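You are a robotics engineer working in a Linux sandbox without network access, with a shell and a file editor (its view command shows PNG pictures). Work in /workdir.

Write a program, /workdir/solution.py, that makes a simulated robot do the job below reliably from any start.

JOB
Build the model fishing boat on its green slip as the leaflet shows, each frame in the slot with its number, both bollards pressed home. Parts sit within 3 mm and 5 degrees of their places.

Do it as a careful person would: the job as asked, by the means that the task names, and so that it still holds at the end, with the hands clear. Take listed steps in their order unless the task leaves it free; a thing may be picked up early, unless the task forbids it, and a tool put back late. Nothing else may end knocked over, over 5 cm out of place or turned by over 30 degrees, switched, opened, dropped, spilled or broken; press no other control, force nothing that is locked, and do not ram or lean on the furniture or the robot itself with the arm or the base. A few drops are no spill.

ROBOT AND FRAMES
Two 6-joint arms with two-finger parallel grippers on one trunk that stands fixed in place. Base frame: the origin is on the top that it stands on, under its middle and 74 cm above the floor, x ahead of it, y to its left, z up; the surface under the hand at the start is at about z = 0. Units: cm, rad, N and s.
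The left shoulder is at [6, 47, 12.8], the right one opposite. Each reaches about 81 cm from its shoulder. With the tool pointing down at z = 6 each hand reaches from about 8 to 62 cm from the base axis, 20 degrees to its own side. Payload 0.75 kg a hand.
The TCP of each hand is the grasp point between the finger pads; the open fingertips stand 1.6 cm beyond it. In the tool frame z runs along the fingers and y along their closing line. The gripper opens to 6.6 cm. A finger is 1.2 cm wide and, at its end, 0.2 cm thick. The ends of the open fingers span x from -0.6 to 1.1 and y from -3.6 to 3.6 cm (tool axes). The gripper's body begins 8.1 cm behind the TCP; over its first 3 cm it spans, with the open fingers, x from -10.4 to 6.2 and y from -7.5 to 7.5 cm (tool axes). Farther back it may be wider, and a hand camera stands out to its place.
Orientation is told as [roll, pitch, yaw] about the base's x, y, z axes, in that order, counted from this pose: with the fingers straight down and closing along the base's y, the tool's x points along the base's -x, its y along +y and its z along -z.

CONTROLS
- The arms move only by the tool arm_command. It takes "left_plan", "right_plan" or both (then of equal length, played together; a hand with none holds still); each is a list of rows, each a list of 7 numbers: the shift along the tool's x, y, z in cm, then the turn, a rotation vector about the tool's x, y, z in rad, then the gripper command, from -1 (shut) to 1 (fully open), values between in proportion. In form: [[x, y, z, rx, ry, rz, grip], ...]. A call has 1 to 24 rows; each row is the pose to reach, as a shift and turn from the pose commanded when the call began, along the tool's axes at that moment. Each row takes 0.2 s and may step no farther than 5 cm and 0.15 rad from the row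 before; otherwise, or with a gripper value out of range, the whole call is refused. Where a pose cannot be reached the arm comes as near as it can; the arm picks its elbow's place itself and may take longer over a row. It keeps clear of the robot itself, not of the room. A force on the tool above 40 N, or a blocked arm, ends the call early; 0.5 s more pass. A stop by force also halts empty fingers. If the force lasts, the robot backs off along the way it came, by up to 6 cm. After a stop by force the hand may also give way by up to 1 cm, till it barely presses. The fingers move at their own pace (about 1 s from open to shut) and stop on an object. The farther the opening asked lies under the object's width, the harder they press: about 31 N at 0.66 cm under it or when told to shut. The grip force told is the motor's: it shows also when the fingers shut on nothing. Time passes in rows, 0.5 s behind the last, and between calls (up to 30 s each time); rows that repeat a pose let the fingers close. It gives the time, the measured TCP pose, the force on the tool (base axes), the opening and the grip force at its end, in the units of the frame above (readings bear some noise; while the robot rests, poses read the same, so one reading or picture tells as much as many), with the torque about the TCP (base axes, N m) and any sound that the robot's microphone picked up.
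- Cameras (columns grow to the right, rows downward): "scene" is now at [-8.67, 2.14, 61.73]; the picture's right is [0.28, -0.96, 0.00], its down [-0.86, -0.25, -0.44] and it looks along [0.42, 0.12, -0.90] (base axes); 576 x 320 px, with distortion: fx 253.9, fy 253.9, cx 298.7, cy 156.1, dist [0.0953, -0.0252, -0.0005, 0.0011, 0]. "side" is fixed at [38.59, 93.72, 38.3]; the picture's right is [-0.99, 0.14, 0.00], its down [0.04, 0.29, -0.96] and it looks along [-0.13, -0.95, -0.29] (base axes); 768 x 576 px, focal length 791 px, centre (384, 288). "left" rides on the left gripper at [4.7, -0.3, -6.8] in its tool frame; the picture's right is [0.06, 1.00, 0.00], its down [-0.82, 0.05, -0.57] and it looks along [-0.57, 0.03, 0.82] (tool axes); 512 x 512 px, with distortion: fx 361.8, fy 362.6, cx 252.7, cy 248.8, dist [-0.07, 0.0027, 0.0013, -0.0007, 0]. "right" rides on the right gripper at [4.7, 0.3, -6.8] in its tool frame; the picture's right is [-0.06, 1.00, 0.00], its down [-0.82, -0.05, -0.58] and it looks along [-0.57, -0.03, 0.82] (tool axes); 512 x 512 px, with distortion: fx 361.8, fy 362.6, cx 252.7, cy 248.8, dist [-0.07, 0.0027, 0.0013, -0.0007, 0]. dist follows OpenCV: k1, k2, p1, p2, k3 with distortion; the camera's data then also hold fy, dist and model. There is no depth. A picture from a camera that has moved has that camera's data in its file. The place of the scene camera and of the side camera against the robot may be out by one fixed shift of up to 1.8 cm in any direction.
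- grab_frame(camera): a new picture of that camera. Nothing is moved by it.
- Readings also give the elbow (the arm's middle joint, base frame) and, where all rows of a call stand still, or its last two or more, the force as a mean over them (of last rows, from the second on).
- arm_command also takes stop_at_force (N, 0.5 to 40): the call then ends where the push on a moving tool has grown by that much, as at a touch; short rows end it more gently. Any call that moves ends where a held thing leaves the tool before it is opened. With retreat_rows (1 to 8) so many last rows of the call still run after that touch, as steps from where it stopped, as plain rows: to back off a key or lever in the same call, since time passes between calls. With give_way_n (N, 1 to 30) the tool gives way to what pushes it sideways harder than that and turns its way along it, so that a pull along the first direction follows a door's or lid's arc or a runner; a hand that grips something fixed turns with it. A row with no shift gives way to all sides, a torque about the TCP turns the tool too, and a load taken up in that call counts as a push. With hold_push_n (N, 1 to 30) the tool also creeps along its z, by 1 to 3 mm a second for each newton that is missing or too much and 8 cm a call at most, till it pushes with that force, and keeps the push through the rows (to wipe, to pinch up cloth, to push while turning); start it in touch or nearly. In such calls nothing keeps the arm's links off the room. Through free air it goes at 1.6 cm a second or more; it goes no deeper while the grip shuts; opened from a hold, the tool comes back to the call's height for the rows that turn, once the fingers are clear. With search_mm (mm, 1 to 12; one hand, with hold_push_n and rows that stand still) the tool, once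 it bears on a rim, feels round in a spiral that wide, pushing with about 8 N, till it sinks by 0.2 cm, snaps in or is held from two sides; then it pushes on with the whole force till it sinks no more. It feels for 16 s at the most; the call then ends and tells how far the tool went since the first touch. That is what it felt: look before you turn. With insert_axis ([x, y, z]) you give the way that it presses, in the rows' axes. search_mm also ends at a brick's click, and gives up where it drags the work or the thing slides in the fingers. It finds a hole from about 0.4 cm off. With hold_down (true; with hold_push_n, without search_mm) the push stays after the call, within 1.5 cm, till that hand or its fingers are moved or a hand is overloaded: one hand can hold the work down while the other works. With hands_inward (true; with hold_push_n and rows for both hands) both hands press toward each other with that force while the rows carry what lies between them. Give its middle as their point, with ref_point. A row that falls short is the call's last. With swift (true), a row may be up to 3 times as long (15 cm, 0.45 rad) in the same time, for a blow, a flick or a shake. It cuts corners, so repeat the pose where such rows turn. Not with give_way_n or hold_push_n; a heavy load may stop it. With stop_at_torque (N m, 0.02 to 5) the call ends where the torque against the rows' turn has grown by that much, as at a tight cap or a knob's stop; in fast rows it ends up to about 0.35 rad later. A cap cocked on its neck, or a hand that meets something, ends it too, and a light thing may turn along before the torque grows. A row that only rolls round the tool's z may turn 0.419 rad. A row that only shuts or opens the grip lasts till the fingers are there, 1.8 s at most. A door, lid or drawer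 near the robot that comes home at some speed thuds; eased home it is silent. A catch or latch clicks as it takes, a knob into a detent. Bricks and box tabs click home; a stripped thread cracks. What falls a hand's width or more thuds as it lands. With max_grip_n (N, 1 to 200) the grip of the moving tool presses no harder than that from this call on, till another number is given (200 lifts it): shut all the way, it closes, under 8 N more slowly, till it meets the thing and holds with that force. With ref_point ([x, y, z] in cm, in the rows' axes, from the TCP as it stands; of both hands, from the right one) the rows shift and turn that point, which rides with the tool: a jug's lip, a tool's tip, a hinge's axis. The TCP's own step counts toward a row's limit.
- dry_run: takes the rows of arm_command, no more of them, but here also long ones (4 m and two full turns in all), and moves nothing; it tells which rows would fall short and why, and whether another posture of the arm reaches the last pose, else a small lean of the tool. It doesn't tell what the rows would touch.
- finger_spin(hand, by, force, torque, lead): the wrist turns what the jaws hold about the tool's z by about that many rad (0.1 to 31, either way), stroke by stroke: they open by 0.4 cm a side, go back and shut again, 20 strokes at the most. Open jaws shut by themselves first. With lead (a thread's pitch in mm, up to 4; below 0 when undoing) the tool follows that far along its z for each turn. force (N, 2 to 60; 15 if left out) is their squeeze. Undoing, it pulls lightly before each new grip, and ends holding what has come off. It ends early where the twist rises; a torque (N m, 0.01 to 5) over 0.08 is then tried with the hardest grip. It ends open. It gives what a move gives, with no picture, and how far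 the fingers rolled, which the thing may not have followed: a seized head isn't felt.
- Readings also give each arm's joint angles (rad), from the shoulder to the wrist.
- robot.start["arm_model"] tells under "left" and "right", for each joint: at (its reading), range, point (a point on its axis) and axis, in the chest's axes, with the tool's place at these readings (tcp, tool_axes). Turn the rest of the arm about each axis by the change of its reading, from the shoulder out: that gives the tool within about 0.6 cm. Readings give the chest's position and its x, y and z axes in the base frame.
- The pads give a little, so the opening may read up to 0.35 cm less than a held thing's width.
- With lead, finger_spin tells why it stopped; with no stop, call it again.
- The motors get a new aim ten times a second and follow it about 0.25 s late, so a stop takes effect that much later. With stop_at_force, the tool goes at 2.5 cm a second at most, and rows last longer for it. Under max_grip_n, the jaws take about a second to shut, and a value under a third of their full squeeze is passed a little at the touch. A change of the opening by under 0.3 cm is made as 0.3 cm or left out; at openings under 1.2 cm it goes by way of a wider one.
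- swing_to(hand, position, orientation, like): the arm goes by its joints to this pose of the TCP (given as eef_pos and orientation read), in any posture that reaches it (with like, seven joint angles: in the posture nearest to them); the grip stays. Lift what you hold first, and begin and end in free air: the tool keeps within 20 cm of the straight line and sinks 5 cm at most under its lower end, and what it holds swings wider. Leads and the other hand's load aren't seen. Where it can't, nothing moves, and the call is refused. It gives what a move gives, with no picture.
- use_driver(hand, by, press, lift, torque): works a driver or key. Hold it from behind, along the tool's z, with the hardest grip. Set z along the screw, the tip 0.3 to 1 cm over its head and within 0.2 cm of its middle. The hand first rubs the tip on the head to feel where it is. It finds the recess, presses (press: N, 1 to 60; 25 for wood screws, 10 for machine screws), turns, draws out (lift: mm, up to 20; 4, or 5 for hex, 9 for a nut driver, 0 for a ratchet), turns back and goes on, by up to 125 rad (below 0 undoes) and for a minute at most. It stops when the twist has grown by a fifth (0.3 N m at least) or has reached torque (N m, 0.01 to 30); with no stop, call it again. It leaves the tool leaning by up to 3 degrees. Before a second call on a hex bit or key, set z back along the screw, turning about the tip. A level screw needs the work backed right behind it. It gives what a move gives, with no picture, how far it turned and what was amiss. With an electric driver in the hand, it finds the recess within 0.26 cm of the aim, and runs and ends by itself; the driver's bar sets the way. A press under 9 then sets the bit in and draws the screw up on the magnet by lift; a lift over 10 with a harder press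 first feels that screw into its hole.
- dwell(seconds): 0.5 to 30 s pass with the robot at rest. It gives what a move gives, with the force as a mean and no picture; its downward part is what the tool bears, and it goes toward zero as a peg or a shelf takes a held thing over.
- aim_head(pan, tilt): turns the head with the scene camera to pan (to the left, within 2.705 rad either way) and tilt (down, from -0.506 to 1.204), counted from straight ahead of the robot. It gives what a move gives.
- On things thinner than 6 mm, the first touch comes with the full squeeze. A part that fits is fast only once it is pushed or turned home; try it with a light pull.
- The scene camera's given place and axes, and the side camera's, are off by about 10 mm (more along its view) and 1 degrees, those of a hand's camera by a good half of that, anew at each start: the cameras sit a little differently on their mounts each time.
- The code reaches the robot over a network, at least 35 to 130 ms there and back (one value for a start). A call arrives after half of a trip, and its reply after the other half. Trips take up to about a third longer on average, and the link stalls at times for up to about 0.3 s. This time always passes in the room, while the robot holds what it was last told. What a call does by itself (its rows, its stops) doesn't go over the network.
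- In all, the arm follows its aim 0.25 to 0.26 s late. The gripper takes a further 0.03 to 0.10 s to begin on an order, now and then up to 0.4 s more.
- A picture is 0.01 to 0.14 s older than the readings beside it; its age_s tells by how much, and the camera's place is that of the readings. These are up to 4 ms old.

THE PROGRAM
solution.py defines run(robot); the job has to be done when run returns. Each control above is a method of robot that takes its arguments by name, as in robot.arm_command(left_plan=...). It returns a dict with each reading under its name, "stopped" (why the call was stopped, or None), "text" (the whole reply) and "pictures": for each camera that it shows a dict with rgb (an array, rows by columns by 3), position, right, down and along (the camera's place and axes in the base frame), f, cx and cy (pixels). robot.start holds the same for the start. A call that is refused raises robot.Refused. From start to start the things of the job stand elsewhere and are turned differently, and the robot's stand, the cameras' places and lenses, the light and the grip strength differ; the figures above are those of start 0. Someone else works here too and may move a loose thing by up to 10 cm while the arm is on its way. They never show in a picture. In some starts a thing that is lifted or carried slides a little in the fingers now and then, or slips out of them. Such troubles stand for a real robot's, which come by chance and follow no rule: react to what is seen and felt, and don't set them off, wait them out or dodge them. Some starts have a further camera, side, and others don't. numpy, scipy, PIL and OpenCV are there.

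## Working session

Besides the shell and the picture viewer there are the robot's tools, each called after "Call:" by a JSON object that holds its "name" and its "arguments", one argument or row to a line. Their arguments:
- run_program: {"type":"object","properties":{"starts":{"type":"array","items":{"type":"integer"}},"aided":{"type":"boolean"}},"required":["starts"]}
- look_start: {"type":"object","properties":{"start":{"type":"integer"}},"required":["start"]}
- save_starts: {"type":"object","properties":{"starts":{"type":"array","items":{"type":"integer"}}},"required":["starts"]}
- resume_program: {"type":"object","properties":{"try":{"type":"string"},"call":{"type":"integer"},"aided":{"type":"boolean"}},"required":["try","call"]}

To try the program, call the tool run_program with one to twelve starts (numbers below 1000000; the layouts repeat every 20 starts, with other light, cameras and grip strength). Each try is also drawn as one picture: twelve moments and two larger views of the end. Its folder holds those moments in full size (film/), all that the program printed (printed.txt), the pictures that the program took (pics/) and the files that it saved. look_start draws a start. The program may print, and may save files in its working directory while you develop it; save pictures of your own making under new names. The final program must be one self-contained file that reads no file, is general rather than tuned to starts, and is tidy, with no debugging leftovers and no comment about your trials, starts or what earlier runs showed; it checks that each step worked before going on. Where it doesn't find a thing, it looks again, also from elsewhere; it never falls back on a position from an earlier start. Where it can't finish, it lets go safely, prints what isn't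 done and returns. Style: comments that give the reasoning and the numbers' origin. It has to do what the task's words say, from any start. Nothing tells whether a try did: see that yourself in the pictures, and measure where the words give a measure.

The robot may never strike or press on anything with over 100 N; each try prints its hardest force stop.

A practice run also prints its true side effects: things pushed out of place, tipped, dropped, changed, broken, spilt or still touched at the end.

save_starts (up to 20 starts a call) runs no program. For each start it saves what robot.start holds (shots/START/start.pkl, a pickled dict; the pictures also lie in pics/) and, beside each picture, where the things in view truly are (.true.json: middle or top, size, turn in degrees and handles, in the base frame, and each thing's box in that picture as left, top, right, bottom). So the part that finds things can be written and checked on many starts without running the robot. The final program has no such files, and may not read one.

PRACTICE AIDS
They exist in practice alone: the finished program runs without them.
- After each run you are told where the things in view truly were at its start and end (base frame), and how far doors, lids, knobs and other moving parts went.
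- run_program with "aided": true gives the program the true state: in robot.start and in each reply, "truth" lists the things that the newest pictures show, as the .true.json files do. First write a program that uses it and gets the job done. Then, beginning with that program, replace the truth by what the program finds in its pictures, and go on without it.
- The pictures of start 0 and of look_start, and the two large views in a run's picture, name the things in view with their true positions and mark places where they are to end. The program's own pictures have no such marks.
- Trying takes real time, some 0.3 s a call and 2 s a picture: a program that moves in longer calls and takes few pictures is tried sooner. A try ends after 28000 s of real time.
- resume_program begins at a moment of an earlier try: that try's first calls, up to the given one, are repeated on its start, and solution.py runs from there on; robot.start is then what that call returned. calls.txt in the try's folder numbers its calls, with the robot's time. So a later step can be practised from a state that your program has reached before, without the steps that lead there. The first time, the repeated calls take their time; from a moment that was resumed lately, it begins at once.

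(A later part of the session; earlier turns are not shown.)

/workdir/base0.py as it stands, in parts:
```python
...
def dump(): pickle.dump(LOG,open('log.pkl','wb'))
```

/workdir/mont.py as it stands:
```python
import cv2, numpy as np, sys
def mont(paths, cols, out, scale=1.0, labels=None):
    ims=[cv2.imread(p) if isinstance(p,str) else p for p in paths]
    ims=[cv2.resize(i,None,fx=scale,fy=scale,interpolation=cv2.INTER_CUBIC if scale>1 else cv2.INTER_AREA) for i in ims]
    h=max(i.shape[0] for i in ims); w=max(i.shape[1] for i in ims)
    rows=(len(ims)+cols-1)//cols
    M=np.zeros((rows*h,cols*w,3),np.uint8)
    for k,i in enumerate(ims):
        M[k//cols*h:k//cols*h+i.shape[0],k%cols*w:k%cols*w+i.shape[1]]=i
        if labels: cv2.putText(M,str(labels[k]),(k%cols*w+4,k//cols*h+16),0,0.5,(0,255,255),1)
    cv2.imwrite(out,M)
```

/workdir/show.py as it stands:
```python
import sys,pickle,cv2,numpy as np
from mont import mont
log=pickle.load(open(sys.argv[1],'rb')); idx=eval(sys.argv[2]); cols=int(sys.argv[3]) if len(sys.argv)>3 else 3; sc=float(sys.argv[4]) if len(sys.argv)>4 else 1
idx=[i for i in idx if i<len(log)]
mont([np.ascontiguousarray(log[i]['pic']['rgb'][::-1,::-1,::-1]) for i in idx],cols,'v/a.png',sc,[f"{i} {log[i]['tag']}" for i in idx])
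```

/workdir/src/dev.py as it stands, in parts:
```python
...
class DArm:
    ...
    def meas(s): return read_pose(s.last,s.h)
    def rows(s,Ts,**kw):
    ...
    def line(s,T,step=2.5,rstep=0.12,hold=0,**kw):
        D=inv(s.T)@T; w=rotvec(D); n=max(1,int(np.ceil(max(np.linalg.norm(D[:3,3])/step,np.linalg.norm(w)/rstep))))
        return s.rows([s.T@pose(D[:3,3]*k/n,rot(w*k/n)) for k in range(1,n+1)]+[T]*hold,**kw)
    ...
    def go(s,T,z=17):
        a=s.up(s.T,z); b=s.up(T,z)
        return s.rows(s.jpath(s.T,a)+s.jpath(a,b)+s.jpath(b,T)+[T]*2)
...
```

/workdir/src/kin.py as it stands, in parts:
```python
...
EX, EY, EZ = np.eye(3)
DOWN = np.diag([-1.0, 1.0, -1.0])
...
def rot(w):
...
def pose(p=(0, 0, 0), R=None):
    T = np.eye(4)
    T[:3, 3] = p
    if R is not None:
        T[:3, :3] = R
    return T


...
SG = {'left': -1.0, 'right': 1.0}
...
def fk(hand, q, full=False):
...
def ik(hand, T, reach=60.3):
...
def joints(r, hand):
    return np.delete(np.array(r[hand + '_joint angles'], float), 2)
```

Call:
{"name": "run_program", "arguments": {
  "starts": [5]
}}

```text
start 5: the program ran to its end; ended at 250 s after 164 calls; force stops 1, the hardest at 41 N; side effects: none; picture: runs/004_start5/film.png
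truly, at the start (base frame, cm): boat keel middle [46.3, -0.1, 5.4], turned -90.0 degrees; red dot frame middle [25.7, 33.5, 3.5], turned 0.0 degrees; orange dot frame middle [41.3, 33.5, 3.5], turned 0.0 degrees; yellow dot frame middle [30.9, 33.5, 3.5], turned 0.0 degrees; green dot frame middle [46.5, 33.5, 3.5], turned 0.0 degrees; blue dot frame middle [36.1, 33.5, 3.5], turned 0.0 degrees; purple dot frame middle [20.5, 33.5, 3.5], turned 0.0 degrees; deck stringer middle [35.5, 20.8, 2.2], turned 0.0 degrees; deck stringer middle [35.5, 24.4, 2.2], turned 0.0 degrees; boat deck middle [36.7, 0.0, 2.7], turned -90.0 degrees; white wheelhouse middle [45.0, -22.7, 3.0], turned -99.0 degrees; wheelhouse roof middle [48.4, -39.5, 1.5], turned 132.0 degrees; hatch cover middle [34.5, -27.7, 1.8], turned 140.0 degrees; boat funnel middle [28.4, -37.5, 3.8], turned -1.0 degrees; tall mast middle [25.0, -22.5, 7.2], turned -90.0 degrees; short mast middle [25.0, -27.5, 5.4], turned -90.0 degrees
truly, at the end (base frame, cm): boat keel middle [46.3, -0.1, 5.4], turned -90.0 degrees; red dot frame middle [25.7, 33.5, 3.5], turned 0.0 degrees; orange dot frame middle [41.3, 33.5, 3.5], turned 0.0 degrees; yellow dot frame middle [30.9, 33.5, 3.5], turned 0.0 degrees; green dot frame middle [46.5, 33.5, 3.5], turned 0.0 degrees; blue dot frame middle [36.1, 33.5, 3.5], turned 0.0 degrees; purple dot frame middle [20.5, 33.5, 3.5], turned 0.0 degrees; deck stringer middle [35.5, 20.8, 2.2], turned 0.0 degrees; deck stringer middle [35.5, 24.4, 2.2], turned 0.0 degrees; boat deck middle [36.7, 0.0, 2.7], turned -90.0 degrees; white wheelhouse middle [45.0, -22.7, 3.0], turned -99.0 degrees; wheelhouse roof middle [48.4, -39.5, 1.5], turned 132.0 degrees; hatch cover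 middle [34.5, -27.7, 1.8], turned 140.0 degrees; boat funnel middle [28.4, -37.5, 3.8], turned -1.0 degrees; tall mast middle [25.3, -22.8, 7.2], turned -88.0 degrees; short mast middle [25.0, -27.5, 5.4], turned -90.0 degrees
] 211.2 lag [ 0.13  0.   -0.52] [-0.688  0.171  0.116] pos [ 0.13  0.   -0.37] [1.9, 3.9, -0.2]
[0.   0.   0.05] 212.1 lag [ 0.12  0.   -0.57] [-0.688  0.171  0.116] pos [ 0.12  0.   -0.37] [1.6, 3.0, -0.9]
[0.   0.   0.05] 212.8 lag [ 0.09 -0.08 -0.62] [-0.917  0.343  0.117] pos [ 0.09 -0.08 -0.37] [0.5, -0.6, -2.1]
[-0.   -0.   -0.05] 213.6 lag [ 0.09 -0.08 -0.56] [-0.917  0.343  0.117] pos [ 0.09 -0.08 -0.36] [0.0, 0.6, -0.3]
[-0.   -0.   -0.05] 214.4 lag [ 0.09 -0.08 -0.5 ] [-0.917  0.343  0.117] pos [ 0.09 -0.08 -0.35] [1.1, 1.2, -0.6]
[-0.   -0.   -0.05] 215.2 lag [ 0.09 -0.06 -0.45] [-0.802  0.343  0.117] pos [ 0.09 -0.06 -0.35] [0.2, 0.4, 0.1]
[-0.   -0.   -0.05] 216.0 lag [ 0.09 -0.06 -0.4 ] [-0.802  0.343  0.117] pos [ 0.09 -0.06 -0.35] [0.3, 1.8, -0.5]
[-0.   -0.   -0.05] 216.8 lag [ 0.14  0.02 -0.34] [-0.63   0.229  0.116] pos [ 0.14  0.02 -0.34] [2.2, 3.5, 2.6]
[0.  0.  0.3] 217.6 lag [ 0.08 -0.1  -0.65] [-0.917  0.286  0.117] pos [ 0.08 -0.1  -0.35] [-0.2, -0.8, -3.1]
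[-0.  -0.  -0.3] 218.4 lag [ 0.11 -0.01 -0.34] [-0.573  0.229  0.116] pos [ 0.11 -0.01 -0.34] [1.1, 2.3, 0.9]
dwell 222.0 lag [ 0.1  -0.02 -0.36] [-0.573  0.229  0.116] pos [ 0.1  -0.02 -0.36] [1.4, 3.1, 1.3]
from [1. 0. 0.] 223.6 lag [ 0.3   0.04 -0.85] [-1.089  0.399  0.233] pos [ 0.3   0.04 -0.85] [4.8, 10.8, 1.5]
  dither 226.6 lag [ 0.14  0.02 -0.8 ] [-0.916  0.287 -0.112] pos [ 0.14  0.02 -0.8 ] [3.1, 5.4, -1.1]
from [-1. -0. -0.] 228.2 lag [-0.26 -0.13 -0.27] [-0.401  0.001 -0.286] pos [-0.26 -0.13 -0.27] [-3.8, -9.4, -2.1]
  dither 231.2 lag [ 0.06 -0.08 -0.63] [-0.802  0.171  0.116] pos [ 0.06 -0.08 -0.63] [0.0, -0.1, -1.1]
from [0. 1. 0.] 232.8 lag [-0.16  0.31 -0.82] [-0.917  0.227  0.231] pos [-0.16  0.31 -0.82] [5.1, 11.0, 0.4]
  dither 235.8 lag [ 0.2  -0.04 -0.61] [-0.802  0.172  0.001] pos [ 0.2  -0.04 -0.61] [2.0, 3.6, 0.9]
from [-0. -1. -0.] 237.4 lag [ 0.28 -0.33 -0.32] [-0.401  0.    -0.115] pos [ 0.28 -0.33 -0.32] [-3.8, -10.0, -3.0]
  dither 240.4 lag [ 0.09  0.   -0.48] [-0.687  0.116 -0.286] pos [ 0.09  0.   -0.48] [-1.2, -3.0, -1.7]
from [0. 0. 1.] 242.0 lag [ 0.1   0.05 -0.36] [-0.63   0.116 -0.286] pos [ 0.1   0.05 -0.36] [3.6, 7.2, 1.2]
  dither 245.0 lag [ 0.12 -0.02 -0.48] [-0.63   0.114  0.115] pos [ 0.12 -0.02 -0.48] [3.7, 4.5, 1.2]
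from [-0. -0. -1.] 246.6 lag [ 0.   -0.21 -0.86] [-1.089  0.343  0.118] pos [ 0.   -0.21 -0.86] [-1.2, -5.0, -4.2]
  dither 249.6 lag [ 0.   -0.11 -0.67] [-0.916  0.402 -0.111] pos [ 0.   -0.11 -0.67] [-0.2, 0.5, 0.1]
```

```bash
cd /workdir; cat runs/004_start5/printed.txt | cut -c1-170 | head -60; python3 show.py runs/004_start5/log.pkl "range(12)" 4 0.9; cp v/a.png v/b.png; python3 show.py runs/004_start5/log.pkl "list(range(12,20))+list(range(27,42))" 6 0.6
```

```text
STOPPED stopped in row 17 (right hand): the force on the tool passed its limit at 41 N (the readings are from after the stop); the commanded pose is now the measured one
1 6.59 0.0
0.6 5.29 0.1
0.2 4.0 0.1
-0.2 2.59 0.1
-0.6 1.29 0.1
-0.85 0.41 0.1
-1 0.0 22.0
1 6.59 0.2
0.6 5.29 0.0
0.2 4.0 0.1
-0.2 2.59 0.0
-0.6 1.29 0.1
-0.85 0.41 0.1
-1 0.0 22.2
arrive 176.2 lag [ 0.27 -0.01  0.21] [ 0.115 -0.057  0.   ] pos [ 0.27 -0.01  0.21] [1.1, 0.8, 3.2]
dwell 177.8 lag [ 0.25 -0.02  0.17] [ 0.115 -0.057  0.   ] pos [ 0.25 -0.02  0.17] [0.7, 0.7, 3.4]
dwell 179.4 lag [ 0.24 -0.01  0.16] [ 0.    -0.057  0.   ] pos [ 0.24 -0.01  0.16] [0.3, -0.3, 2.2]
dwell 181.0 lag [ 0.22 -0.01  0.13] [ 0.    -0.057  0.057] pos [ 0.22 -0.01  0.13] [1.0, 0.1, 2.1]
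dwell 182.6 lag [ 0.19 -0.04  0.09] [-0.114 -0.115  0.114] pos [ 0.19 -0.04  0.09] [0.1, 0.7, 1.9]
[0.05 0.   0.  ] 183.4 lag [ 0.13 -0.03  0.08] [-0.114 -0.115  0.114] pos [ 0.18 -0.03  0.08] [-0.7, -1.3, 2.7]
[0.05 0.   0.  ] 184.2 lag [ 0.08 -0.04  0.06] [-0.115 -0.     0.115] pos [ 0.18 -0.04  0.06] [0.0, -0.4, 1.4]
[0.05 0.   0.  ] 185.0 lag [ 0.03 -0.03  0.05] [-0.115 -0.     0.115] pos [ 0.18 -0.03  0.05] [-1.9, -3.7, 0.1]
[0.05 0.   0.  ] 185.8 lag [-0.02 -0.03  0.04] [-0.115 -0.     0.115] pos [ 0.18 -0.03  0.04] [-2.4, -4.1, 0.3]
[0.05 0.   0.  ] 186.6 lag [-0.07 -0.03  0.04] [-0.115 -0.     0.115] pos [ 0.18 -0.03  0.04] [-1.4, -3.8, 0.2]
[-0.05 -0.   -0.  ] 187.3 lag [-0.01 -0.03  0.02] [-0.115 -0.     0.115] pos [ 0.19 -0.03  0.02] [-1.5, -3.6, -0.3]
[-0.05 -0.   -0.  ] 188.2 lag [ 0.04 -0.03  0.01] [-0.115 -0.     0.115] pos [ 0.19 -0.03  0.01] [-1.9, -3.6, -0.9]
[-0.05 -0.   -0.  ] 188.9 lag [ 0.09 -0.04  0.01] [-0.172 -0.     0.115] pos [ 0.19 -0.04  0.01] [-1.7, -3.1, -0.6]
[-0.05 -0.   -0.  ] 189.7 lag [ 0.14 -0.04  0.  ] [-0.172 -0.     0.115] pos [ 0.19 -0.04  0.  ] [-0.8, -2.5, 0.4]
[-0.05 -0.   -0.  ] 190.5 lag [ 0.18 -0.05 -0.01] [-0.172 -0.     0.115] pos [ 0.18 -0.05 -0.01] [0.6, -0.3, 1.3]
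[0.3 0.  0. ] 191.3 lag [-0.12 -0.05 -0.01] [-0.172 -0.     0.115] pos [ 0.18 -0.05 -0.01] [-2.2, -5.4, -0.5]
[-0.3 -0.  -0. ] 192.1 lag [ 0.18 -0.06 -0.02] [-0.172 -0.     0.115] pos [ 0.18 -0.06 -0.02] [1.1, 0.9, 1.1]
dwell 195.7 lag [ 0.16 -0.07 -0.04] [-0.286 -0.     0.115] pos [ 0.16 -0.07 -0.04] [0.4, 0.3, 1.0]
[0.   0.05 0.  ] 196.5 lag [ 0.16 -0.12 -0.05] [-0.286 -0.     0.115] pos [ 0.16 -0.07 -0.05] [1.3, 0.6, 2.0]
[0.   0.05 0.  ] 197.3 lag [ 0.15 -0.18 -0.05] [-0.287  0.114  0.115] pos [ 0.15 -0.08 -0.05] [-2.0, -5.2, -0.1]
[0.   0.05 0.  ] 198.1 lag [ 0.15 -0.22 -0.08] [-0.401  0.114  0.115] pos [ 0.15 -0.07 -0.08] [-2.5, -6.5, -0.7]
[0.   0.05 0.  ] 198.9 lag [ 0.15 -0.26 -0.08] [-0.401  0.114  0.115] pos [ 0.15 -0.06 -0.08] [-3.1, -6.3, -1.5]
[0.   0.05 0.  ] 199.7 lag [ 0.16 -0.25 -0.17] [-0.516  0.171  0.115] pos [ 0.16  0.   -0.17] [-4.9, -10.2, -3.2]
[-0.   -0.05 -0.  ] 200.5 lag [ 0.16 -0.19 -0.16] [-0.516  0.114  0.115] pos [ 0.16  0.01 -0.16] [-0.1, -2.9, 0.1]
[-0.   -0.05 -0.  ] 201.3 lag [ 0.17 -0.11 -0.17] [-0.401  0.114  0.115] pos [ 0.17  0.04 -0.17] [0.1, -0.2, 0.6]
[-0.   -0.05 -0.  ] 202.1 lag [ 0.17 -0.06 -0.17] [-0.401  0.114  0.115] pos [ 0.17  0.04 -0.17] [0.6, 0.7, 1.7]
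[-0.   -0.05 -0.  ] 202.9 lag [ 0.16  0.01 -0.18] [-0.401  0.114  0.115] pos [ 0.16  0.06 -0.18] [1.1, 2.6, 1.3]
[-0.   -0.05 -0.  ] 203.7 lag [ 0.16  0.06 -0.19] [-0.401  0.114  0.115] pos [ 0.16  0.06 -0.19] [1.1, 1.8, 1.7]
[0.  0.3 0. ] 204.5 lag [ 0.18 -0.23 -0.27] [-0.516  0.171  0.115] pos [ 0.18  0.07 -0.27] [-3.7, -10.3, -2.8]
[-0.  -0.3 -0. ] 205.3 lag [ 0.18  0.08 -0.32] [-0.516  0.114  0.115] pos [ 0.18  0.08 -0.32] [2.2, 5.9, 2.0]
dwell 208.9 lag [ 0.16  0.03 -0.37] [-0.516  0.171  0.115] pos [ 0.16  0.03 -0.37] [2.3, 5.0, 1.5]
[0.   0.   0.05] 209.7 lag [ 0.16  0.02 -0.42] [-0.63   0.171  0.116] pos [ 0.16  0.02 -0.37] [1.6, 5.2, 1.4]
[0.   0.   0.05] 210.5 lag [ 0.16  0.01 -0.48] [-0.63   0.171  0.116] pos [ 0.16  0.01 -0.38] [1.7, 5.2, 0.7]
[0.   0.   0.05] 211.2 lag [ 0.13  0.   -0.52] [-0.688  0.171  0.116] pos [ 0.13  0.   -0.37] [1.9, 3.9, -0.2]
[0.   0.   0.05] 212.1 lag [ 0.12  0.   -0.57] [-0.688  0.171  0.116] pos [ 0.12  0.   -0.37] [1.6, 3.0, -0.9]
[0.   0.   0.05] 212.8 lag [ 0.09 -0.08 -0.62] [-0.917  0.343  0.117] pos [ 0.09 -0.08 -0.37] [0.5, -0.6, -2.1]
[-0.   -0.   -0.05] 213.6 lag [ 0.09 -0.08 -0.56] [-0.917  0.343  0.117] pos [ 0.09 -0.08 -0.36] [0.0, 0.6, -0.3]
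[-0.   -0.   -0.05] 214.4 lag [ 0.09 -0.08 -0.5 ] [-0.917  0.343  0.117] pos [ 0.09 -0.08 -0.35] [1.1, 1.2, -0.6]
[-0.   -0.   -0.05] 215.2 lag [ 0.09 -0.06 -0.45] [-0.802  0.343  0.117] pos [ 0.09 -0.06 -0.35] [0.2, 0.4, 0.1]
[-0.   -0.   -0.05] 216.0 lag [ 0.09 -0.06 -0.4 ] [-0.802  0.343  0.117] pos [ 0.09 -0.06 -0.35] [0.3, 1.8, -0.5]
[-0.   -0.   -0.05] 216.8 lag [ 0.14  0.02 -0.34] [-0.63   0.229  0.116] pos [ 0.14  0.02 -0.34] [2.2, 3.5, 2.6]
[0.  0.  0.3] 217.6 lag [ 0.08 -0.1  -0.65] [-0.917  0.286  0.117] pos [ 0.08 -0.1  -0.35] [-0.2, -0.8, -3.1]
[-0.  -0.  -0.3] 218.4 lag [ 0.11 -0.01 -0.34] [-0.573  0.229  0.116] pos [ 0.11 -0.01 -0.34] [1.1, 2.3, 0.9]
dwell 222.0 lag [ 0.1  -0.02 -0.36] [-0.573  0.229  0.116] pos [ 0.1  -0.02 -0.36] [1.4, 3.1, 1.3]
from [1. 0. 0.] 223.6 lag [ 0.3   0.04 -0.85] [-1.089  0.399  0.233] pos [ 0.3   0.04 -0.85] [4.8, 10.8, 1.5]
```

View /workdir/v/b.png

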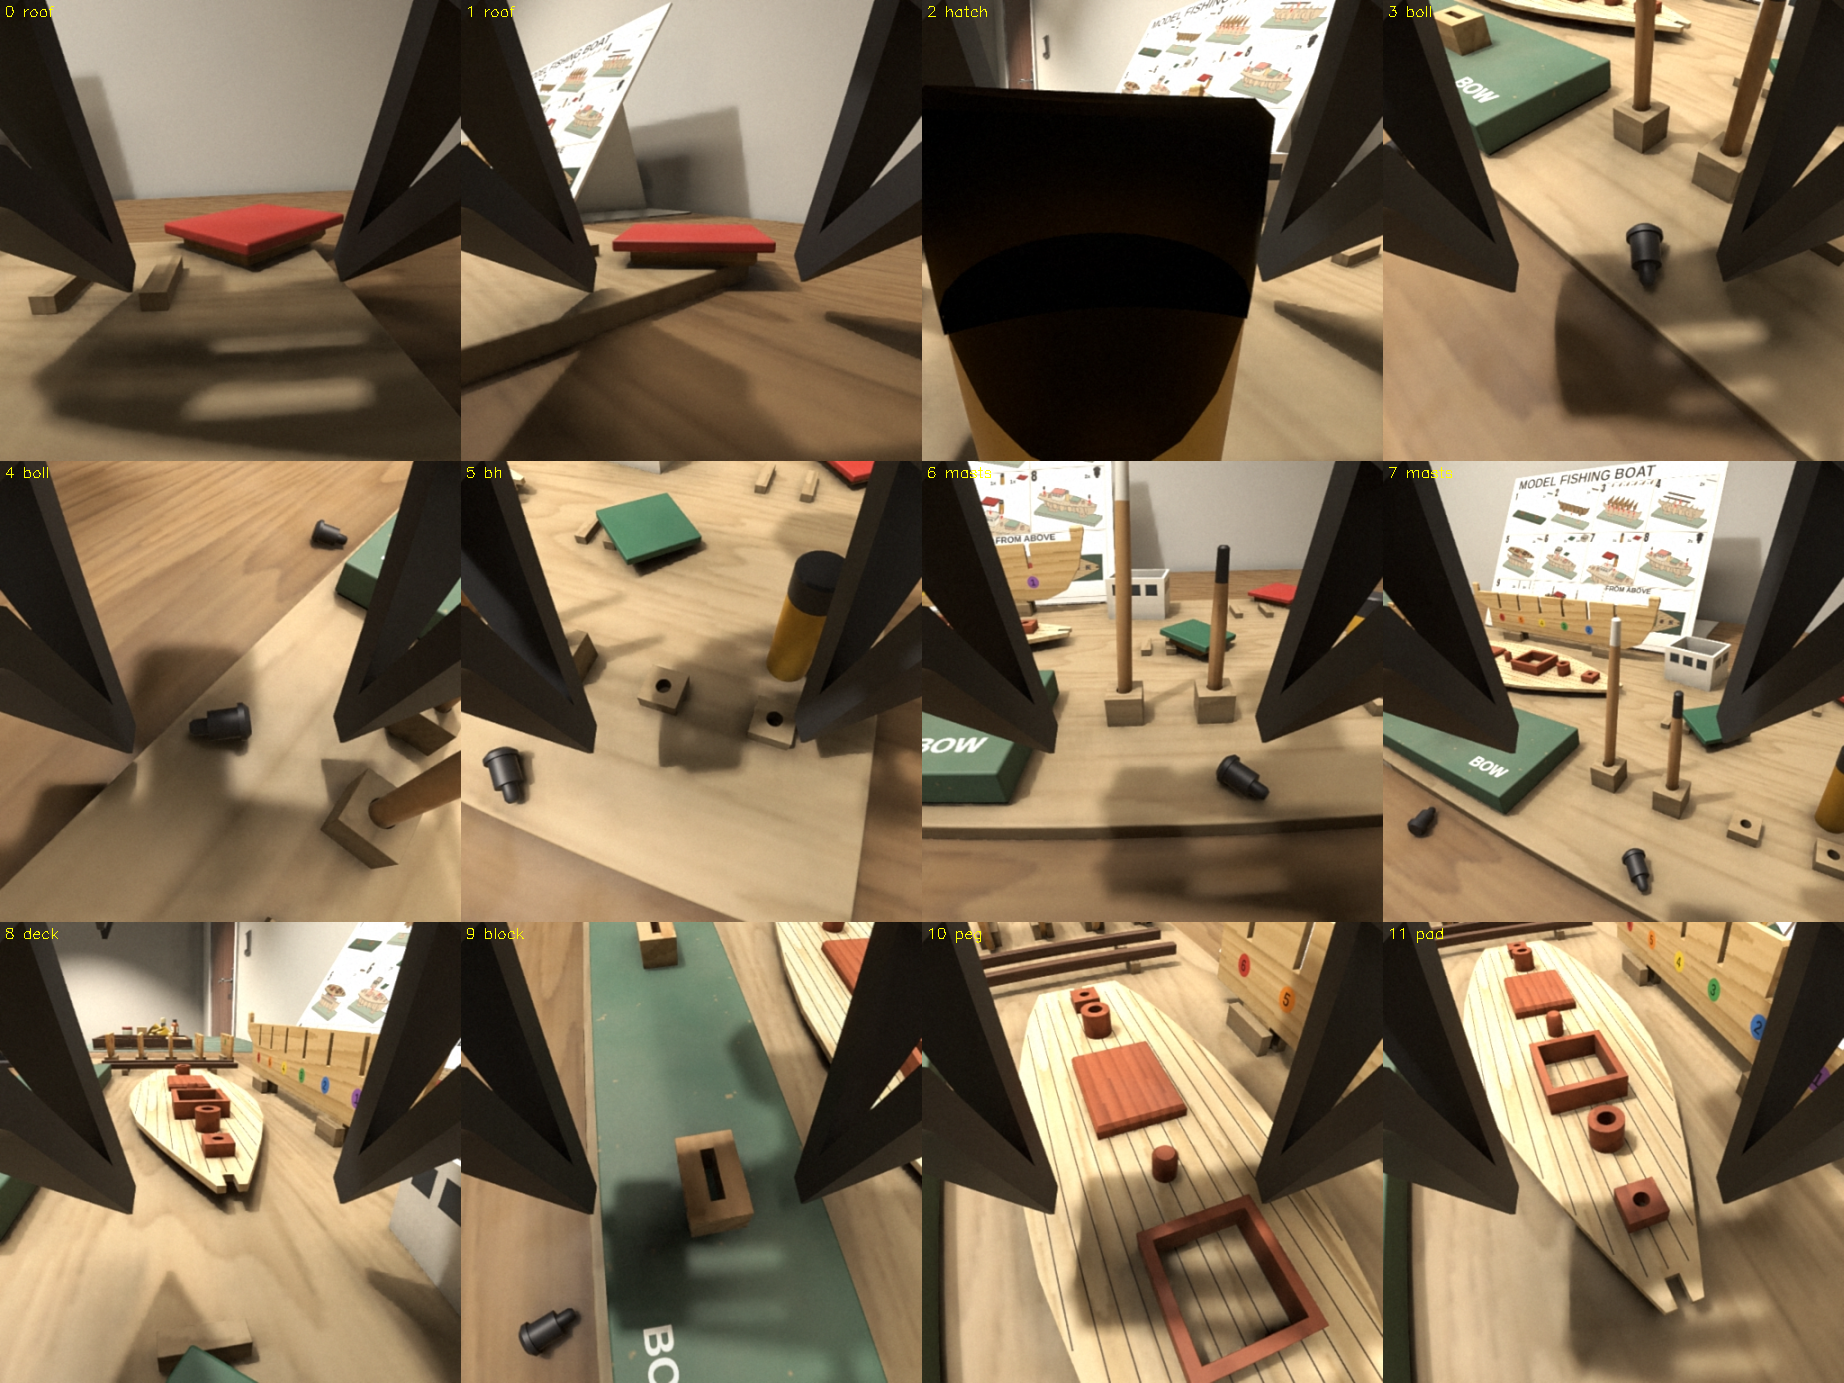

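View /workdir/v/a.png

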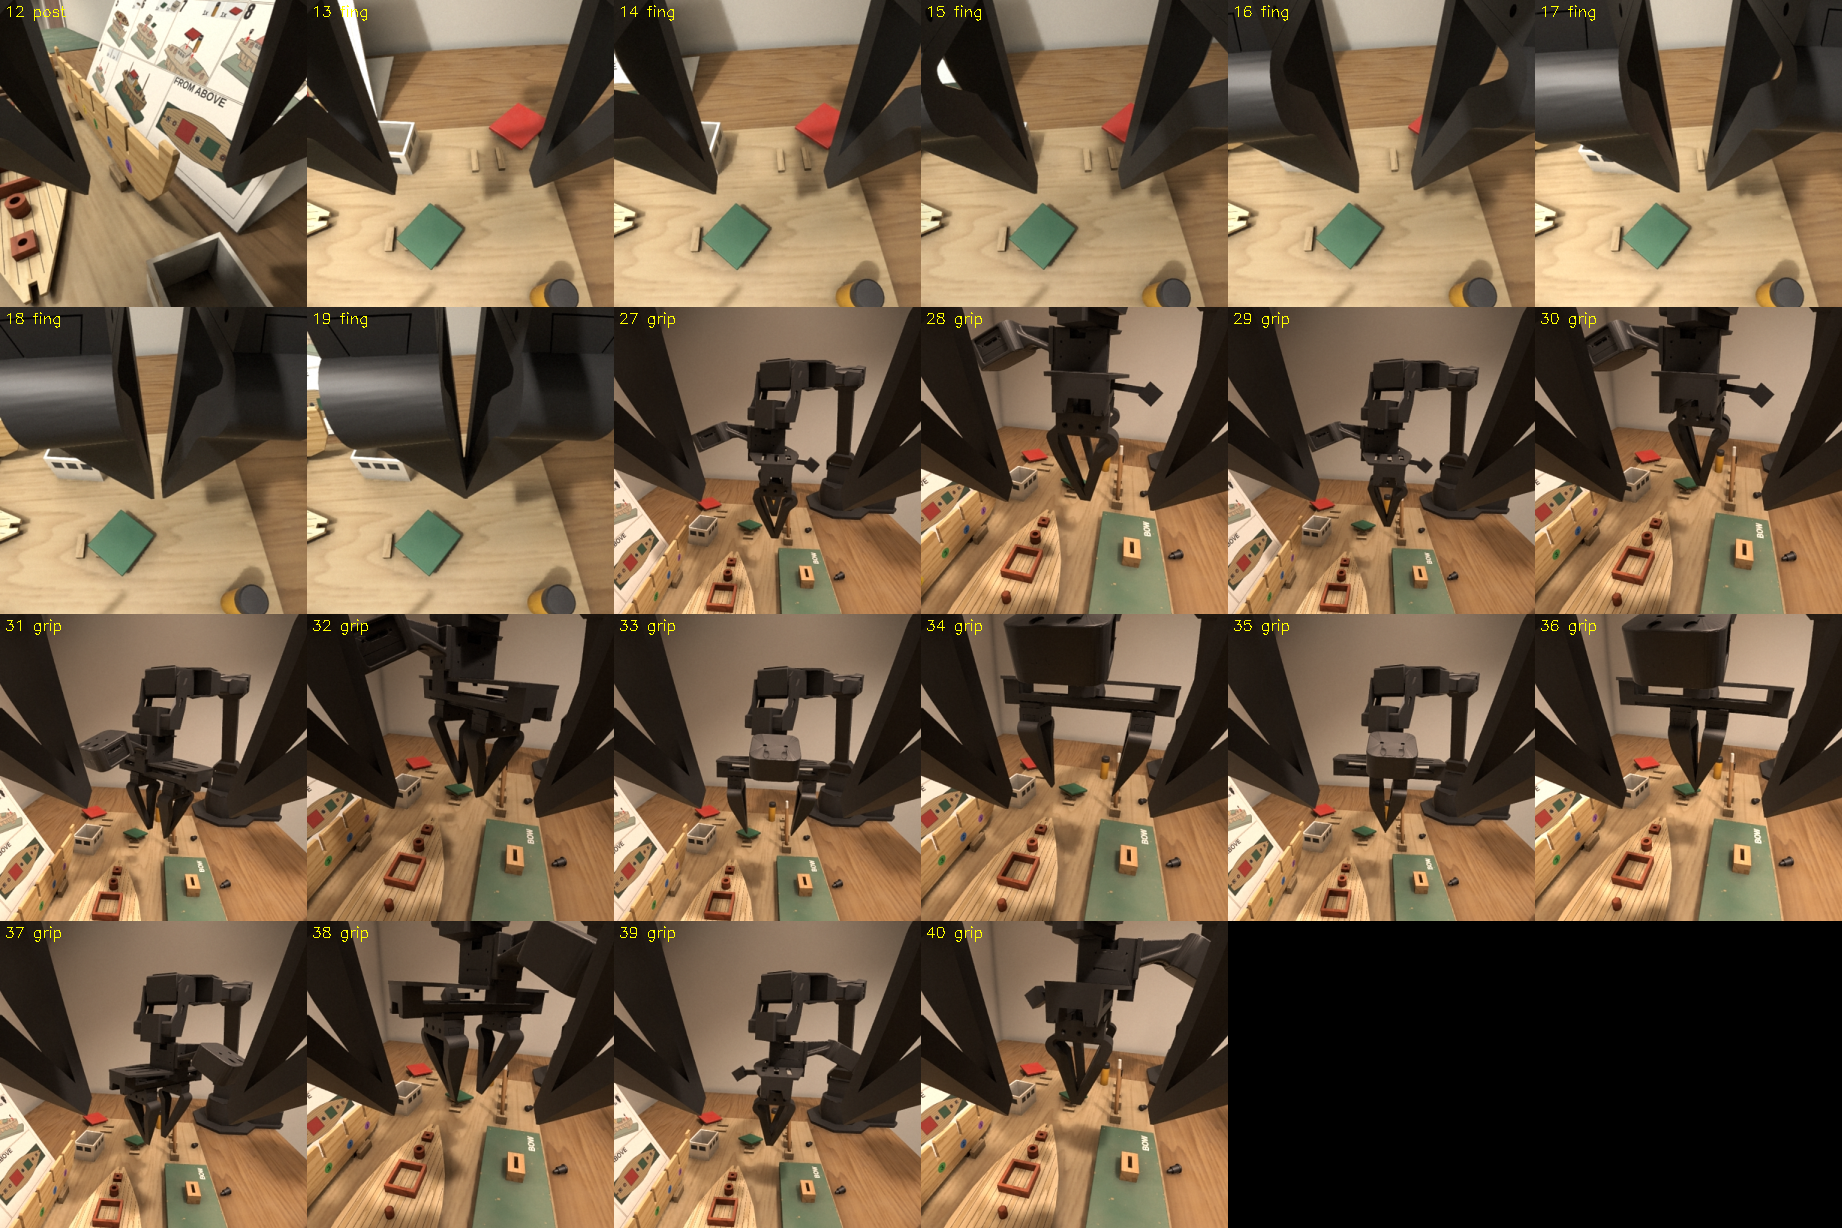

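```bash
cd /workdir; cat > solution.py <<'EOF'
import sys; sys.path.insert(0,'/workdir/src')
from dev import *
def run(robot):
    log=[]; L=DArm(robot,'left',log); R=DArm(robot,'right',log); out=[]
    L.go(pose([25,45,25],DOWN)); R.go(pose([25,-45,25],DOWN))
    for A,T0 in ((R,pose([25,-5,16],DOWN)),(R,pose([30,-30,20],rot(EZ*1.5)@DOWN)),(R,pose([26,10,16],rot(EX*0.7)@rot(EZ*1.57)@DOWN)),(L,pose([28,5,16],DOWN))):
        A.go(T0); q0=ik(A.h,T0); seq=[]
        for d in list(np.arange(0,0.03,0.002))+list(np.arange(0.03,-0.03,-0.002))+list(np.arange(-0.03,0.001,0.002))+[0.02,0.02,0.02,-0.02,-0.02,-0.02,0.01,0.01,0.0,0.0]:
            q=q0+d*np.array([0.6,1,1,1.5,1.5,1.5]); A.rows([fk(A.h,q)])
            seq.append((A.last['t'],q,joints(A.last,A.h),A.meas(),A.last[A.h+'_contact_force'],A.last[A.h+'_moment']))
        out.append((A.h,q0,seq)); A.go(pose([25,-45*SG[A.h],25],DOWN))
    pickle.dump(out,open('log.pkl','wb'))
EOF
```

```text
(no output)
```

Call:
{"name": "run_program", "arguments": {
  "starts": [5,26]
}}

```text
start 5: the program crashed; ended at 64 s after 68 calls; force stops 0; side effects: none; picture: runs/005_start5/film.png
truly, at the start (base frame, cm): boat keel middle [46.3, -0.1, 5.4], turned -90.0 degrees; red dot frame middle [25.7, 33.5, 3.5], turned 0.0 degrees; orange dot frame middle [41.3, 33.5, 3.5], turned 0.0 degrees; yellow dot frame middle [30.9, 33.5, 3.5], turned 0.0 degrees; green dot frame middle [46.5, 33.5, 3.5], turned 0.0 degrees; blue dot frame middle [36.1, 33.5, 3.5], turned 0.0 degrees; purple dot frame middle [20.5, 33.5, 3.5], turned 0.0 degrees; deck stringer middle [35.5, 20.8, 2.2], turned 0.0 degrees; deck stringer middle [35.5, 24.4, 2.2], turned 0.0 degrees; boat deck middle [36.7, 0.0, 2.7], turned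 -90.0 degrees; white wheelhouse middle [45.0, -22.7, 3.0], turned -99.0 degrees; wheelhouse roof middle [48.4, -39.5, 1.5], turned 132.0 degrees; hatch cover middle [34.5, -27.7, 1.8], turned 140.0 degrees; boat funnel middle [28.4, -37.5, 3.8], turned -1.0 degrees; tall mast middle [25.0, -22.5, 7.2], turned -90.0 degrees; short mast middle [25.0, -27.5, 5.4], turned -90.0 degrees
truly, at the end (base frame, cm): boat keel middle [46.3, -0.1, 5.4], turned -90.0 degrees; red dot frame middle [25.7, 33.5, 3.5], turned 0.0 degrees; orange dot frame middle [41.3, 33.5, 3.5], turned 0.0 degrees; yellow dot frame middle [30.9, 33.5, 3.5], turned 0.0 degrees; green dot frame middle [46.5, 33.5, 3.5], turned 0.0 degrees; blue dot frame middle [36.1, 33.5, 3.5], turned 0.0 degrees; purple dot frame middle [20.5, 33.5, 3.5], turned 0.0 degrees; deck stringer middle [35.5, 20.8, 2.2], turned 0.0 degrees; deck stringer middle [35.5, 24.4, 2.2], turned 0.0 degrees; boat deck middle [36.7, 0.0, 2.7], turned -90.0 degrees; white wheelhouse middle [45.0, -22.7, 3.0], turned -99.0 degrees; wheelhouse roof middle [48.4, -39.5, 1.5], turned 132.0 degrees; hatch cover middle [34.5, -27.7, 1.8], turned 140.0 degrees; boat funnel middle [28.4, -37.5, 3.8], turned -1.0 degrees; tall mast middle [25.0, -22.5, 7.2], turned -90.0 degrees; short mast middle [25.0, -27.5, 5.4], turned -90.0 degrees
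Traceback (most recent call last):
  File "solution.py", line 9, in run
    q=q0+d*np.array([0.6,1,1,1.5,1.5,1.5]); A.rows([fk(A.h,q)])
                                            ~~~~~~^^^^^^^^^^^^^
  File "/workdir/src/dev.py", line 16, in rows
    s.last=s.r.arm_command(**{s.h+'_plan':rows},**kw); s.T=ch[-1]
           ~~~~~~~~~~~~~~~^^^^^^^^^^^^^^^^^^^^^^^^^^^
Refused: row 1 steps farther than a row can; nothing moved

start 26: the program crashed; ended at 63 s after 68 calls; force stops 0; side effects: none; picture: runs/005_start26/film.png
truly, at the start (base frame, cm): boat keel middle [51.3, -5.1, 5.4], turned -90.0 degrees; red dot frame middle [30.7, 28.5, 3.5], turned 0.0 degrees; orange dot frame middle [46.3, 28.5, 3.5], turned 0.0 degrees; yellow dot frame middle [35.9, 28.5, 3.5], turned 0.0 degrees; green dot frame middle [51.5, 28.5, 3.5], turned 0.0 degrees; blue dot frame middle [41.1, 28.5, 3.5], turned 0.0 degrees; purple dot frame middle [25.5, 28.5, 3.5], turned 0.0 degrees; deck stringer middle [40.5, 15.8, 2.2], turned 0.0 degrees; deck stringer middle [40.5, 19.4, 2.2], turned 0.0 degrees; boat deck middle [41.7, -5.0, 2.7], turned -90.0 degrees; white wheelhouse middle [50.3, -27.9, 3.0], turned -143.0 degrees; wheelhouse roof middle [54.1, -47.8, 1.3], turned 77.0 degrees; hatch cover middle [37.0, -32.4, 1.5], turned -113.0 degrees; boat funnel middle [35.9, -43.3, 3.8], turned 0.0 degrees; tall mast middle [30.0, -27.5, 7.2], turned -90.0 degrees; short mast middle [30.0, -32.5, 5.4], turned -90.0 degrees
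truly, at the end (base frame, cm): boat keel middle [51.3, -5.1, 5.4], turned -90.0 degrees; red dot frame middle [30.7, 28.5, 3.5], turned 0.0 degrees; orange dot frame middle [46.3, 28.5, 3.5], turned 0.0 degrees; yellow dot frame middle [35.9, 28.5, 3.5], turned 0.0 degrees; green dot frame middle [51.5, 28.5, 3.5], turned 0.0 degrees; blue dot frame middle [41.1, 28.5, 3.5], turned 0.0 degrees; purple dot frame middle [25.5, 28.5, 3.5], turned 0.0 degrees; deck stringer middle [40.5, 15.8, 2.2], turned 0.0 degrees; deck stringer middle [40.5, 19.4, 2.2], turned 0.0 degrees; boat deck middle [41.7, -5.0, 2.7], turned -90.0 degrees; white wheelhouse middle [50.3, -27.9, 3.0], turned -143.0 degrees; wheelhouse roof middle [54.1, -47.8, 1.3], turned 77.0 degrees; hatch cover middle [37.0, -32.4, 1.5], turned -113.0 degrees; boat funnel middle [35.9, -43.3, 3.8], turned 0.0 degrees; tall mast middle [30.0, -27.5, 7.2], turned -90.0 degrees; short mast middle [30.0, -32.5, 5.4], turned -90.0 degrees
Traceback (most recent call last):
  File "solution.py", line 9, in run
    q=q0+d*np.array([0.6,1,1,1.5,1.5,1.5]); A.rows([fk(A.h,q)])
                                            ~~~~~~^^^^^^^^^^^^^
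  File "/workdir/src/dev.py", line 16, in rows
    s.last=s.r.arm_command(**{s.h+'_plan':rows},**kw); s.T=ch[-1]
           ~~~~~~~~~~~~~~~^^^^^^^^^^^^^^^^^^^^^^^^^^^
Refused: row 1 steps farther than a row can; nothing moved
```

```bash
cd /workdir; sed -i 's/A.rows(\[fk(A.h,q)\])/A.line(fk(A.h,q))/' solution.py
```

```text
(no output)
```

Call:
{"name": "run_program", "arguments": {
  "starts": [5,26]
}}

```text
start 5: the program ran to its end; ended at 273 s after 294 calls; force stops 0; side effects: none; picture: runs/006_start5/film.png
truly, at the start (base frame, cm): boat keel middle [46.3, -0.1, 5.4], turned -90.0 degrees; red dot frame middle [25.7, 33.5, 3.5], turned 0.0 degrees; orange dot frame middle [41.3, 33.5, 3.5], turned 0.0 degrees; yellow dot frame middle [30.9, 33.5, 3.5], turned 0.0 degrees; green dot frame middle [46.5, 33.5, 3.5], turned 0.0 degrees; blue dot frame middle [36.1, 33.5, 3.5], turned 0.0 degrees; purple dot frame middle [20.5, 33.5, 3.5], turned 0.0 degrees; deck stringer middle [35.5, 20.8, 2.2], turned 0.0 degrees; deck stringer middle [35.5, 24.4, 2.2], turned 0.0 degrees; boat deck middle [36.7, 0.0, 2.7], turned -90.0 degrees; white wheelhouse middle [45.0, -22.7, 3.0], turned -99.0 degrees; wheelhouse roof middle [48.4, -39.5, 1.5], turned 132.0 degrees; hatch cover middle [34.5, -27.7, 1.8], turned 140.0 degrees; boat funnel middle [28.4, -37.5, 3.8], turned -1.0 degrees; tall mast middle [25.0, -22.5, 7.2], turned -90.0 degrees; short mast middle [25.0, -27.5, 5.4], turned -90.0 degrees
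truly, at the end (base frame, cm): boat keel middle [46.3, -0.1, 5.4], turned -90.0 degrees; red dot frame middle [25.7, 33.5, 3.5], turned 0.0 degrees; orange dot frame middle [41.3, 33.5, 3.5], turned 0.0 degrees; yellow dot frame middle [30.9, 33.5, 3.5], turned 0.0 degrees; green dot frame middle [46.5, 33.5, 3.5], turned 0.0 degrees; blue dot frame middle [36.1, 33.5, 3.5], turned 0.0 degrees; purple dot frame middle [20.5, 33.5, 3.5], turned 0.0 degrees; deck stringer middle [35.5, 20.8, 2.2], turned 0.0 degrees; deck stringer middle [35.5, 24.4, 2.2], turned 0.0 degrees; boat deck middle [36.7, 0.0, 2.7], turned -90.0 degrees; white wheelhouse middle [45.0, -22.7, 3.0], turned -99.0 degrees; wheelhouse roof middle [48.4, -39.5, 1.5], turned 132.0 degrees; hatch cover middle [34.5, -27.7, 1.8], turned 140.0 degrees; boat funnel middle [28.4, -37.5, 3.8], turned -1.0 degrees; tall mast middle [25.0, -22.5, 7.2], turned -90.0 degrees; short mast middle [25.0, -27.5, 5.4], turned -90.0 degrees

start 26: the program ran to its end; ended at 275 s after 294 calls; force stops 0; side effects: none; picture: runs/006_start26/film.png
truly, at the start (base frame, cm): boat keel middle [51.3, -5.1, 5.4], turned -90.0 degrees; red dot frame middle [30.7, 28.5, 3.5], turned 0.0 degrees; orange dot frame middle [46.3, 28.5, 3.5], turned 0.0 degrees; yellow dot frame middle [35.9, 28.5, 3.5], turned 0.0 degrees; green dot frame middle [51.5, 28.5, 3.5], turned 0.0 degrees; blue dot frame middle [41.1, 28.5, 3.5], turned 0.0 degrees; purple dot frame middle [25.5, 28.5, 3.5], turned 0.0 degrees; deck stringer middle [40.5, 15.8, 2.2], turned 0.0 degrees; deck stringer middle [40.5, 19.4, 2.2], turned 0.0 degrees; boat deck middle [41.7, -5.0, 2.7], turned -90.0 degrees; white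 wheelhouse middle [50.3, -27.9, 3.0], turned -143.0 degrees; wheelhouse roof middle [54.1, -47.8, 1.3], turned 77.0 degrees; hatch cover middle [37.0, -32.4, 1.5], turned -113.0 degrees; boat funnel middle [35.9, -43.3, 3.8], turned 0.0 degrees; tall mast middle [30.0, -27.5, 7.2], turned -90.0 degrees; short mast middle [30.0, -32.5, 5.4], turned -90.0 degrees
truly, at the end (base frame, cm): boat keel middle [51.3, -5.1, 5.4], turned -90.0 degrees; red dot frame middle [30.7, 28.5, 3.5], turned 0.0 degrees; orange dot frame middle [46.3, 28.5, 3.5], turned 0.0 degrees; yellow dot frame middle [35.9, 28.5, 3.5], turned 0.0 degrees; green dot frame middle [51.5, 28.5, 3.5], turned 0.0 degrees; blue dot frame middle [41.1, 28.5, 3.5], turned 0.0 degrees; purple dot frame middle [25.5, 28.5, 3.5], turned 0.0 degrees; deck stringer middle [40.5, 15.8, 2.2], turned 0.0 degrees; deck stringer middle [40.5, 19.4, 2.2], turned 0.0 degrees; boat deck middle [41.7, -5.0, 2.7], turned -90.0 degrees; white wheelhouse middle [50.3, -27.9, 3.0], turned -143.0 degrees; wheelhouse roof middle [54.1, -47.8, 1.3], turned 77.0 degrees; hatch cover middle [37.0, -32.4, 1.5], turned -113.0 degrees; boat funnel middle [35.9, -43.3, 3.8], turned 0.0 degrees; tall mast middle [30.0, -27.5, 7.2], turned -90.0 degrees; short mast middle [30.0, -32.5, 5.4], turned -90.0 degrees
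```

```bash
cd /workdir; python3 -c "import matplotlib; print(matplotlib.__version__)"; ls runs
```

```text
002_start0
003_start5
004_start5
005_start26
005_start5
006_start26
006_start5Traceback (most recent call last):
  File "<string>", line 1, in <module>
    import matplotlib; print(matplotlib.__version__)
    ^^^^^^^^^^^^^^^^^
ModuleNotFoundError: No module named 'matplotlib'
```

```bash
cd /workdir; ls -la --time-style=full-iso runs/006_start5/{solution.py,log.pkl} runs/006_start26/{solution.py,log.pkl}; cat > hys.py <<'EOF'
import sys,pickle,cv2,numpy as np
sys.path.insert(0,'src')
from kin import *
from mont import mont
ims=[]
for f in sys.argv[1:]:
  for h,q0,seq in pickle.load(open(f,'rb')):
    qc=np.array([s[1] for s in seq])-q0; qm=np.array([s[2] for s in seq])-q0; qi=np.array([ik(h,s[3],60.59) for s in seq])-q0
    for j in range(6):
        im=np.full((220,300,3),255,np.uint8); P=lambda a,b:(int(150+a*3000),int(110-b*2300))
        cv2.line(im,P(-.05,-.05),P(.05,.05),(200,200,200))
        for k in range(len(seq)-1):
            cv2.line(im,P(qc[k,j],qm[k,j]),P(qc[k+1,j],qm[k+1,j]),(255,0,0) if k<60 else (0,180,0)); cv2.circle(im,P(qc[k,j],qi[k,j]),1,(0,0,255))
        ims.append(im)
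    print(h,'up',(qc-qm)[55:61].mean(0).round(4),(qc-qm)[12:15].mean(0).round(4),'down',(qc-qm)[35:45].mean(0).round(4),'noise',np.std(qm-qi,axis=0).round(4))
mont(ims,6,'v/a.png')
print(np.array([s[2] for s in seq[:30]]))
EOF
python3 hys.py runs/006_start5/log.pkl runs/006_start26/log.pkl
```

```text
-rw-r--r-- 1 agent agent 111246 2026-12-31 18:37:20.736879826 +0000 runs/006_start26/log.pkl
-rw-r--r-- 1 agent agent    887 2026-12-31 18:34:30.736586008 +0000 runs/006_start26/solution.py
-rw-r--r-- 1 agent agent 111246 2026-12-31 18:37:23.053737836 +0000 runs/006_start5/log.pkl
-rw-r--r-- 1 agent agent    887 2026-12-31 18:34:30.136143794 +0000 runs/006_start5/solution.py
right up [ 0.0056  0.0094 -0.0003  0.0052  0.0053  0.0041] [0.0026 0.0056 0.0075 0.008  0.0004 0.0033] down [-0.0061 -0.0171 -0.0037  0.0013 -0.0024 -0.0051] noise [0.0008 0.0007 0.0011 0.0009 0.0012 0.001 ]
right up [ 0.0071  0.0124 -0.0033 -0.0045  0.0095  0.0076] [ 0.0069  0.0121 -0.0026 -0.0033  0.0082  0.0116] down [-0.0002 -0.0014 -0.0163 -0.0103  0.0033 -0.0004] noise [0.0007 0.0008 0.0008 0.0009 0.001  0.0011]
right up [0.0038 0.003  0.0051 0.0113 0.0003 0.0011] [ 0.0026  0.0044  0.0075  0.0181 -0.0034 -0.0038] down [-0.007  -0.0224 -0.0066  0.0094 -0.0037 -0.0048] noise [0.0006 0.0008 0.0012 0.0012 0.0012 0.0013]
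left up [ 0.0031  0.0023  0.01    0.007  -0.0065  0.0004] [ 0.0015  0.0029  0.0083  0.0063 -0.0026  0.0009] down [-0.0058 -0.0189  0.0005  0.0014 -0.0053 -0.0048] noise [0.0007 0.0008 0.0013 0.0008 0.0012 0.0009]
right up [0.0015 0.0023 0.005  0.013  0.0023 0.0028] [0.0019 0.0029 0.0075 0.0123 0.0031 0.0026] down [-0.006  -0.0196 -0.007   0.0066 -0.001  -0.0066] noise [0.0006 0.0008 0.0011 0.0008 0.001  0.0009]
right up [0.0038 0.0102 0.0015 0.0007 0.0068 0.0066] [0.0019 0.0114 0.0007 0.0017 0.0055 0.0063] down [-0.0009 -0.0051 -0.0121 -0.0049  0.002  -0.0017] noise [0.0008 0.0008 0.0009 0.0008 0.0009 0.001 ]
right up [ 0.0027 -0.0026  0.0086  0.0156 -0.003   0.0031] [ 0.0033 -0.0006  0.0101  0.0215 -0.0047 -0.0011] down [-0.0061 -0.027  -0.0027  0.0132 -0.0055 -0.0069] noise [0.0006 0.0007 0.0011 0.0012 0.0012 0.0014]
left up [ 0.0039  0.0051  0.011   0.006  -0.004   0.0051] [0.0035 0.0043 0.0113 0.0077 0.     0.0043] down [-0.0053 -0.0208  0.0008 -0.0001 -0.0075 -0.0062] noise [0.0008 0.0008 0.0013 0.0007 0.0012 0.0009]
[[ 1.091  0.407  1.22  -0.003  1.508  1.087]
 [ 1.091  0.41   1.22   0.     1.513  1.089]
 [ 1.091  0.41   1.223  0.     1.508  1.091]
 [ 1.091  0.412  1.223  0.003  1.513  1.096]
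 [ 1.091  0.414  1.223  0.009  1.517  1.096]
 [ 1.091  0.417  1.223  0.009  1.524  1.096]
 [ 1.091  0.417  1.23   0.012  1.524  1.103]
 [ 1.093  0.419  1.23   0.016  1.527  1.103]
 [ 1.094  0.421  1.234  0.017  1.527  1.105]
 [ 1.094  0.424  1.234  0.019  1.534  1.115]
 [ 1.096  0.428  1.234  0.023  1.538  1.117]
 [ 1.098  0.429  1.234  0.026  1.541  1.117]
 [ 1.1    0.429  1.239  0.028  1.539  1.119]
 [ 1.1    0.433  1.239  0.031  1.548  1.121]
 [ 1.101  0.435  1.241  0.035  1.548  1.129]
 [ 1.103  0.438  1.244  0.038  1.557  1.133]
 [ 1.105  0.44   1.244  0.038  1.559  1.134]
 [ 1.105  0.44   1.244  0.038  1.548  1.134]
 [ 1.105  0.44   1.244  0.033  1.55   1.133]
 [ 1.105  0.44   1.243  0.033  1.55   1.129]
 [ 1.105  0.44   1.241  0.03   1.539  1.126]
 [ 1.105  0.44   1.237  0.028  1.545  1.122]
 [ 1.103  0.44   1.237  0.024  1.538  1.122]
 [ 1.103  0.44   1.237  0.021  1.534  1.114]
 [ 1.1    0.44   1.234  0.017  1.529  1.11 ]
 [ 1.1    0.44   1.234  0.014  1.529  1.11 ]
 [ 1.098  0.438  1.234  0.014  1.525  1.108]
 [ 1.098  0.438  1.234  0.007  1.52   1.1  ]
 [ 1.096  0.438  1.229  0.002  1.52   1.1  ]
 [ 1.093  0.435  1.229  0.003  1.515  1.094]]
```

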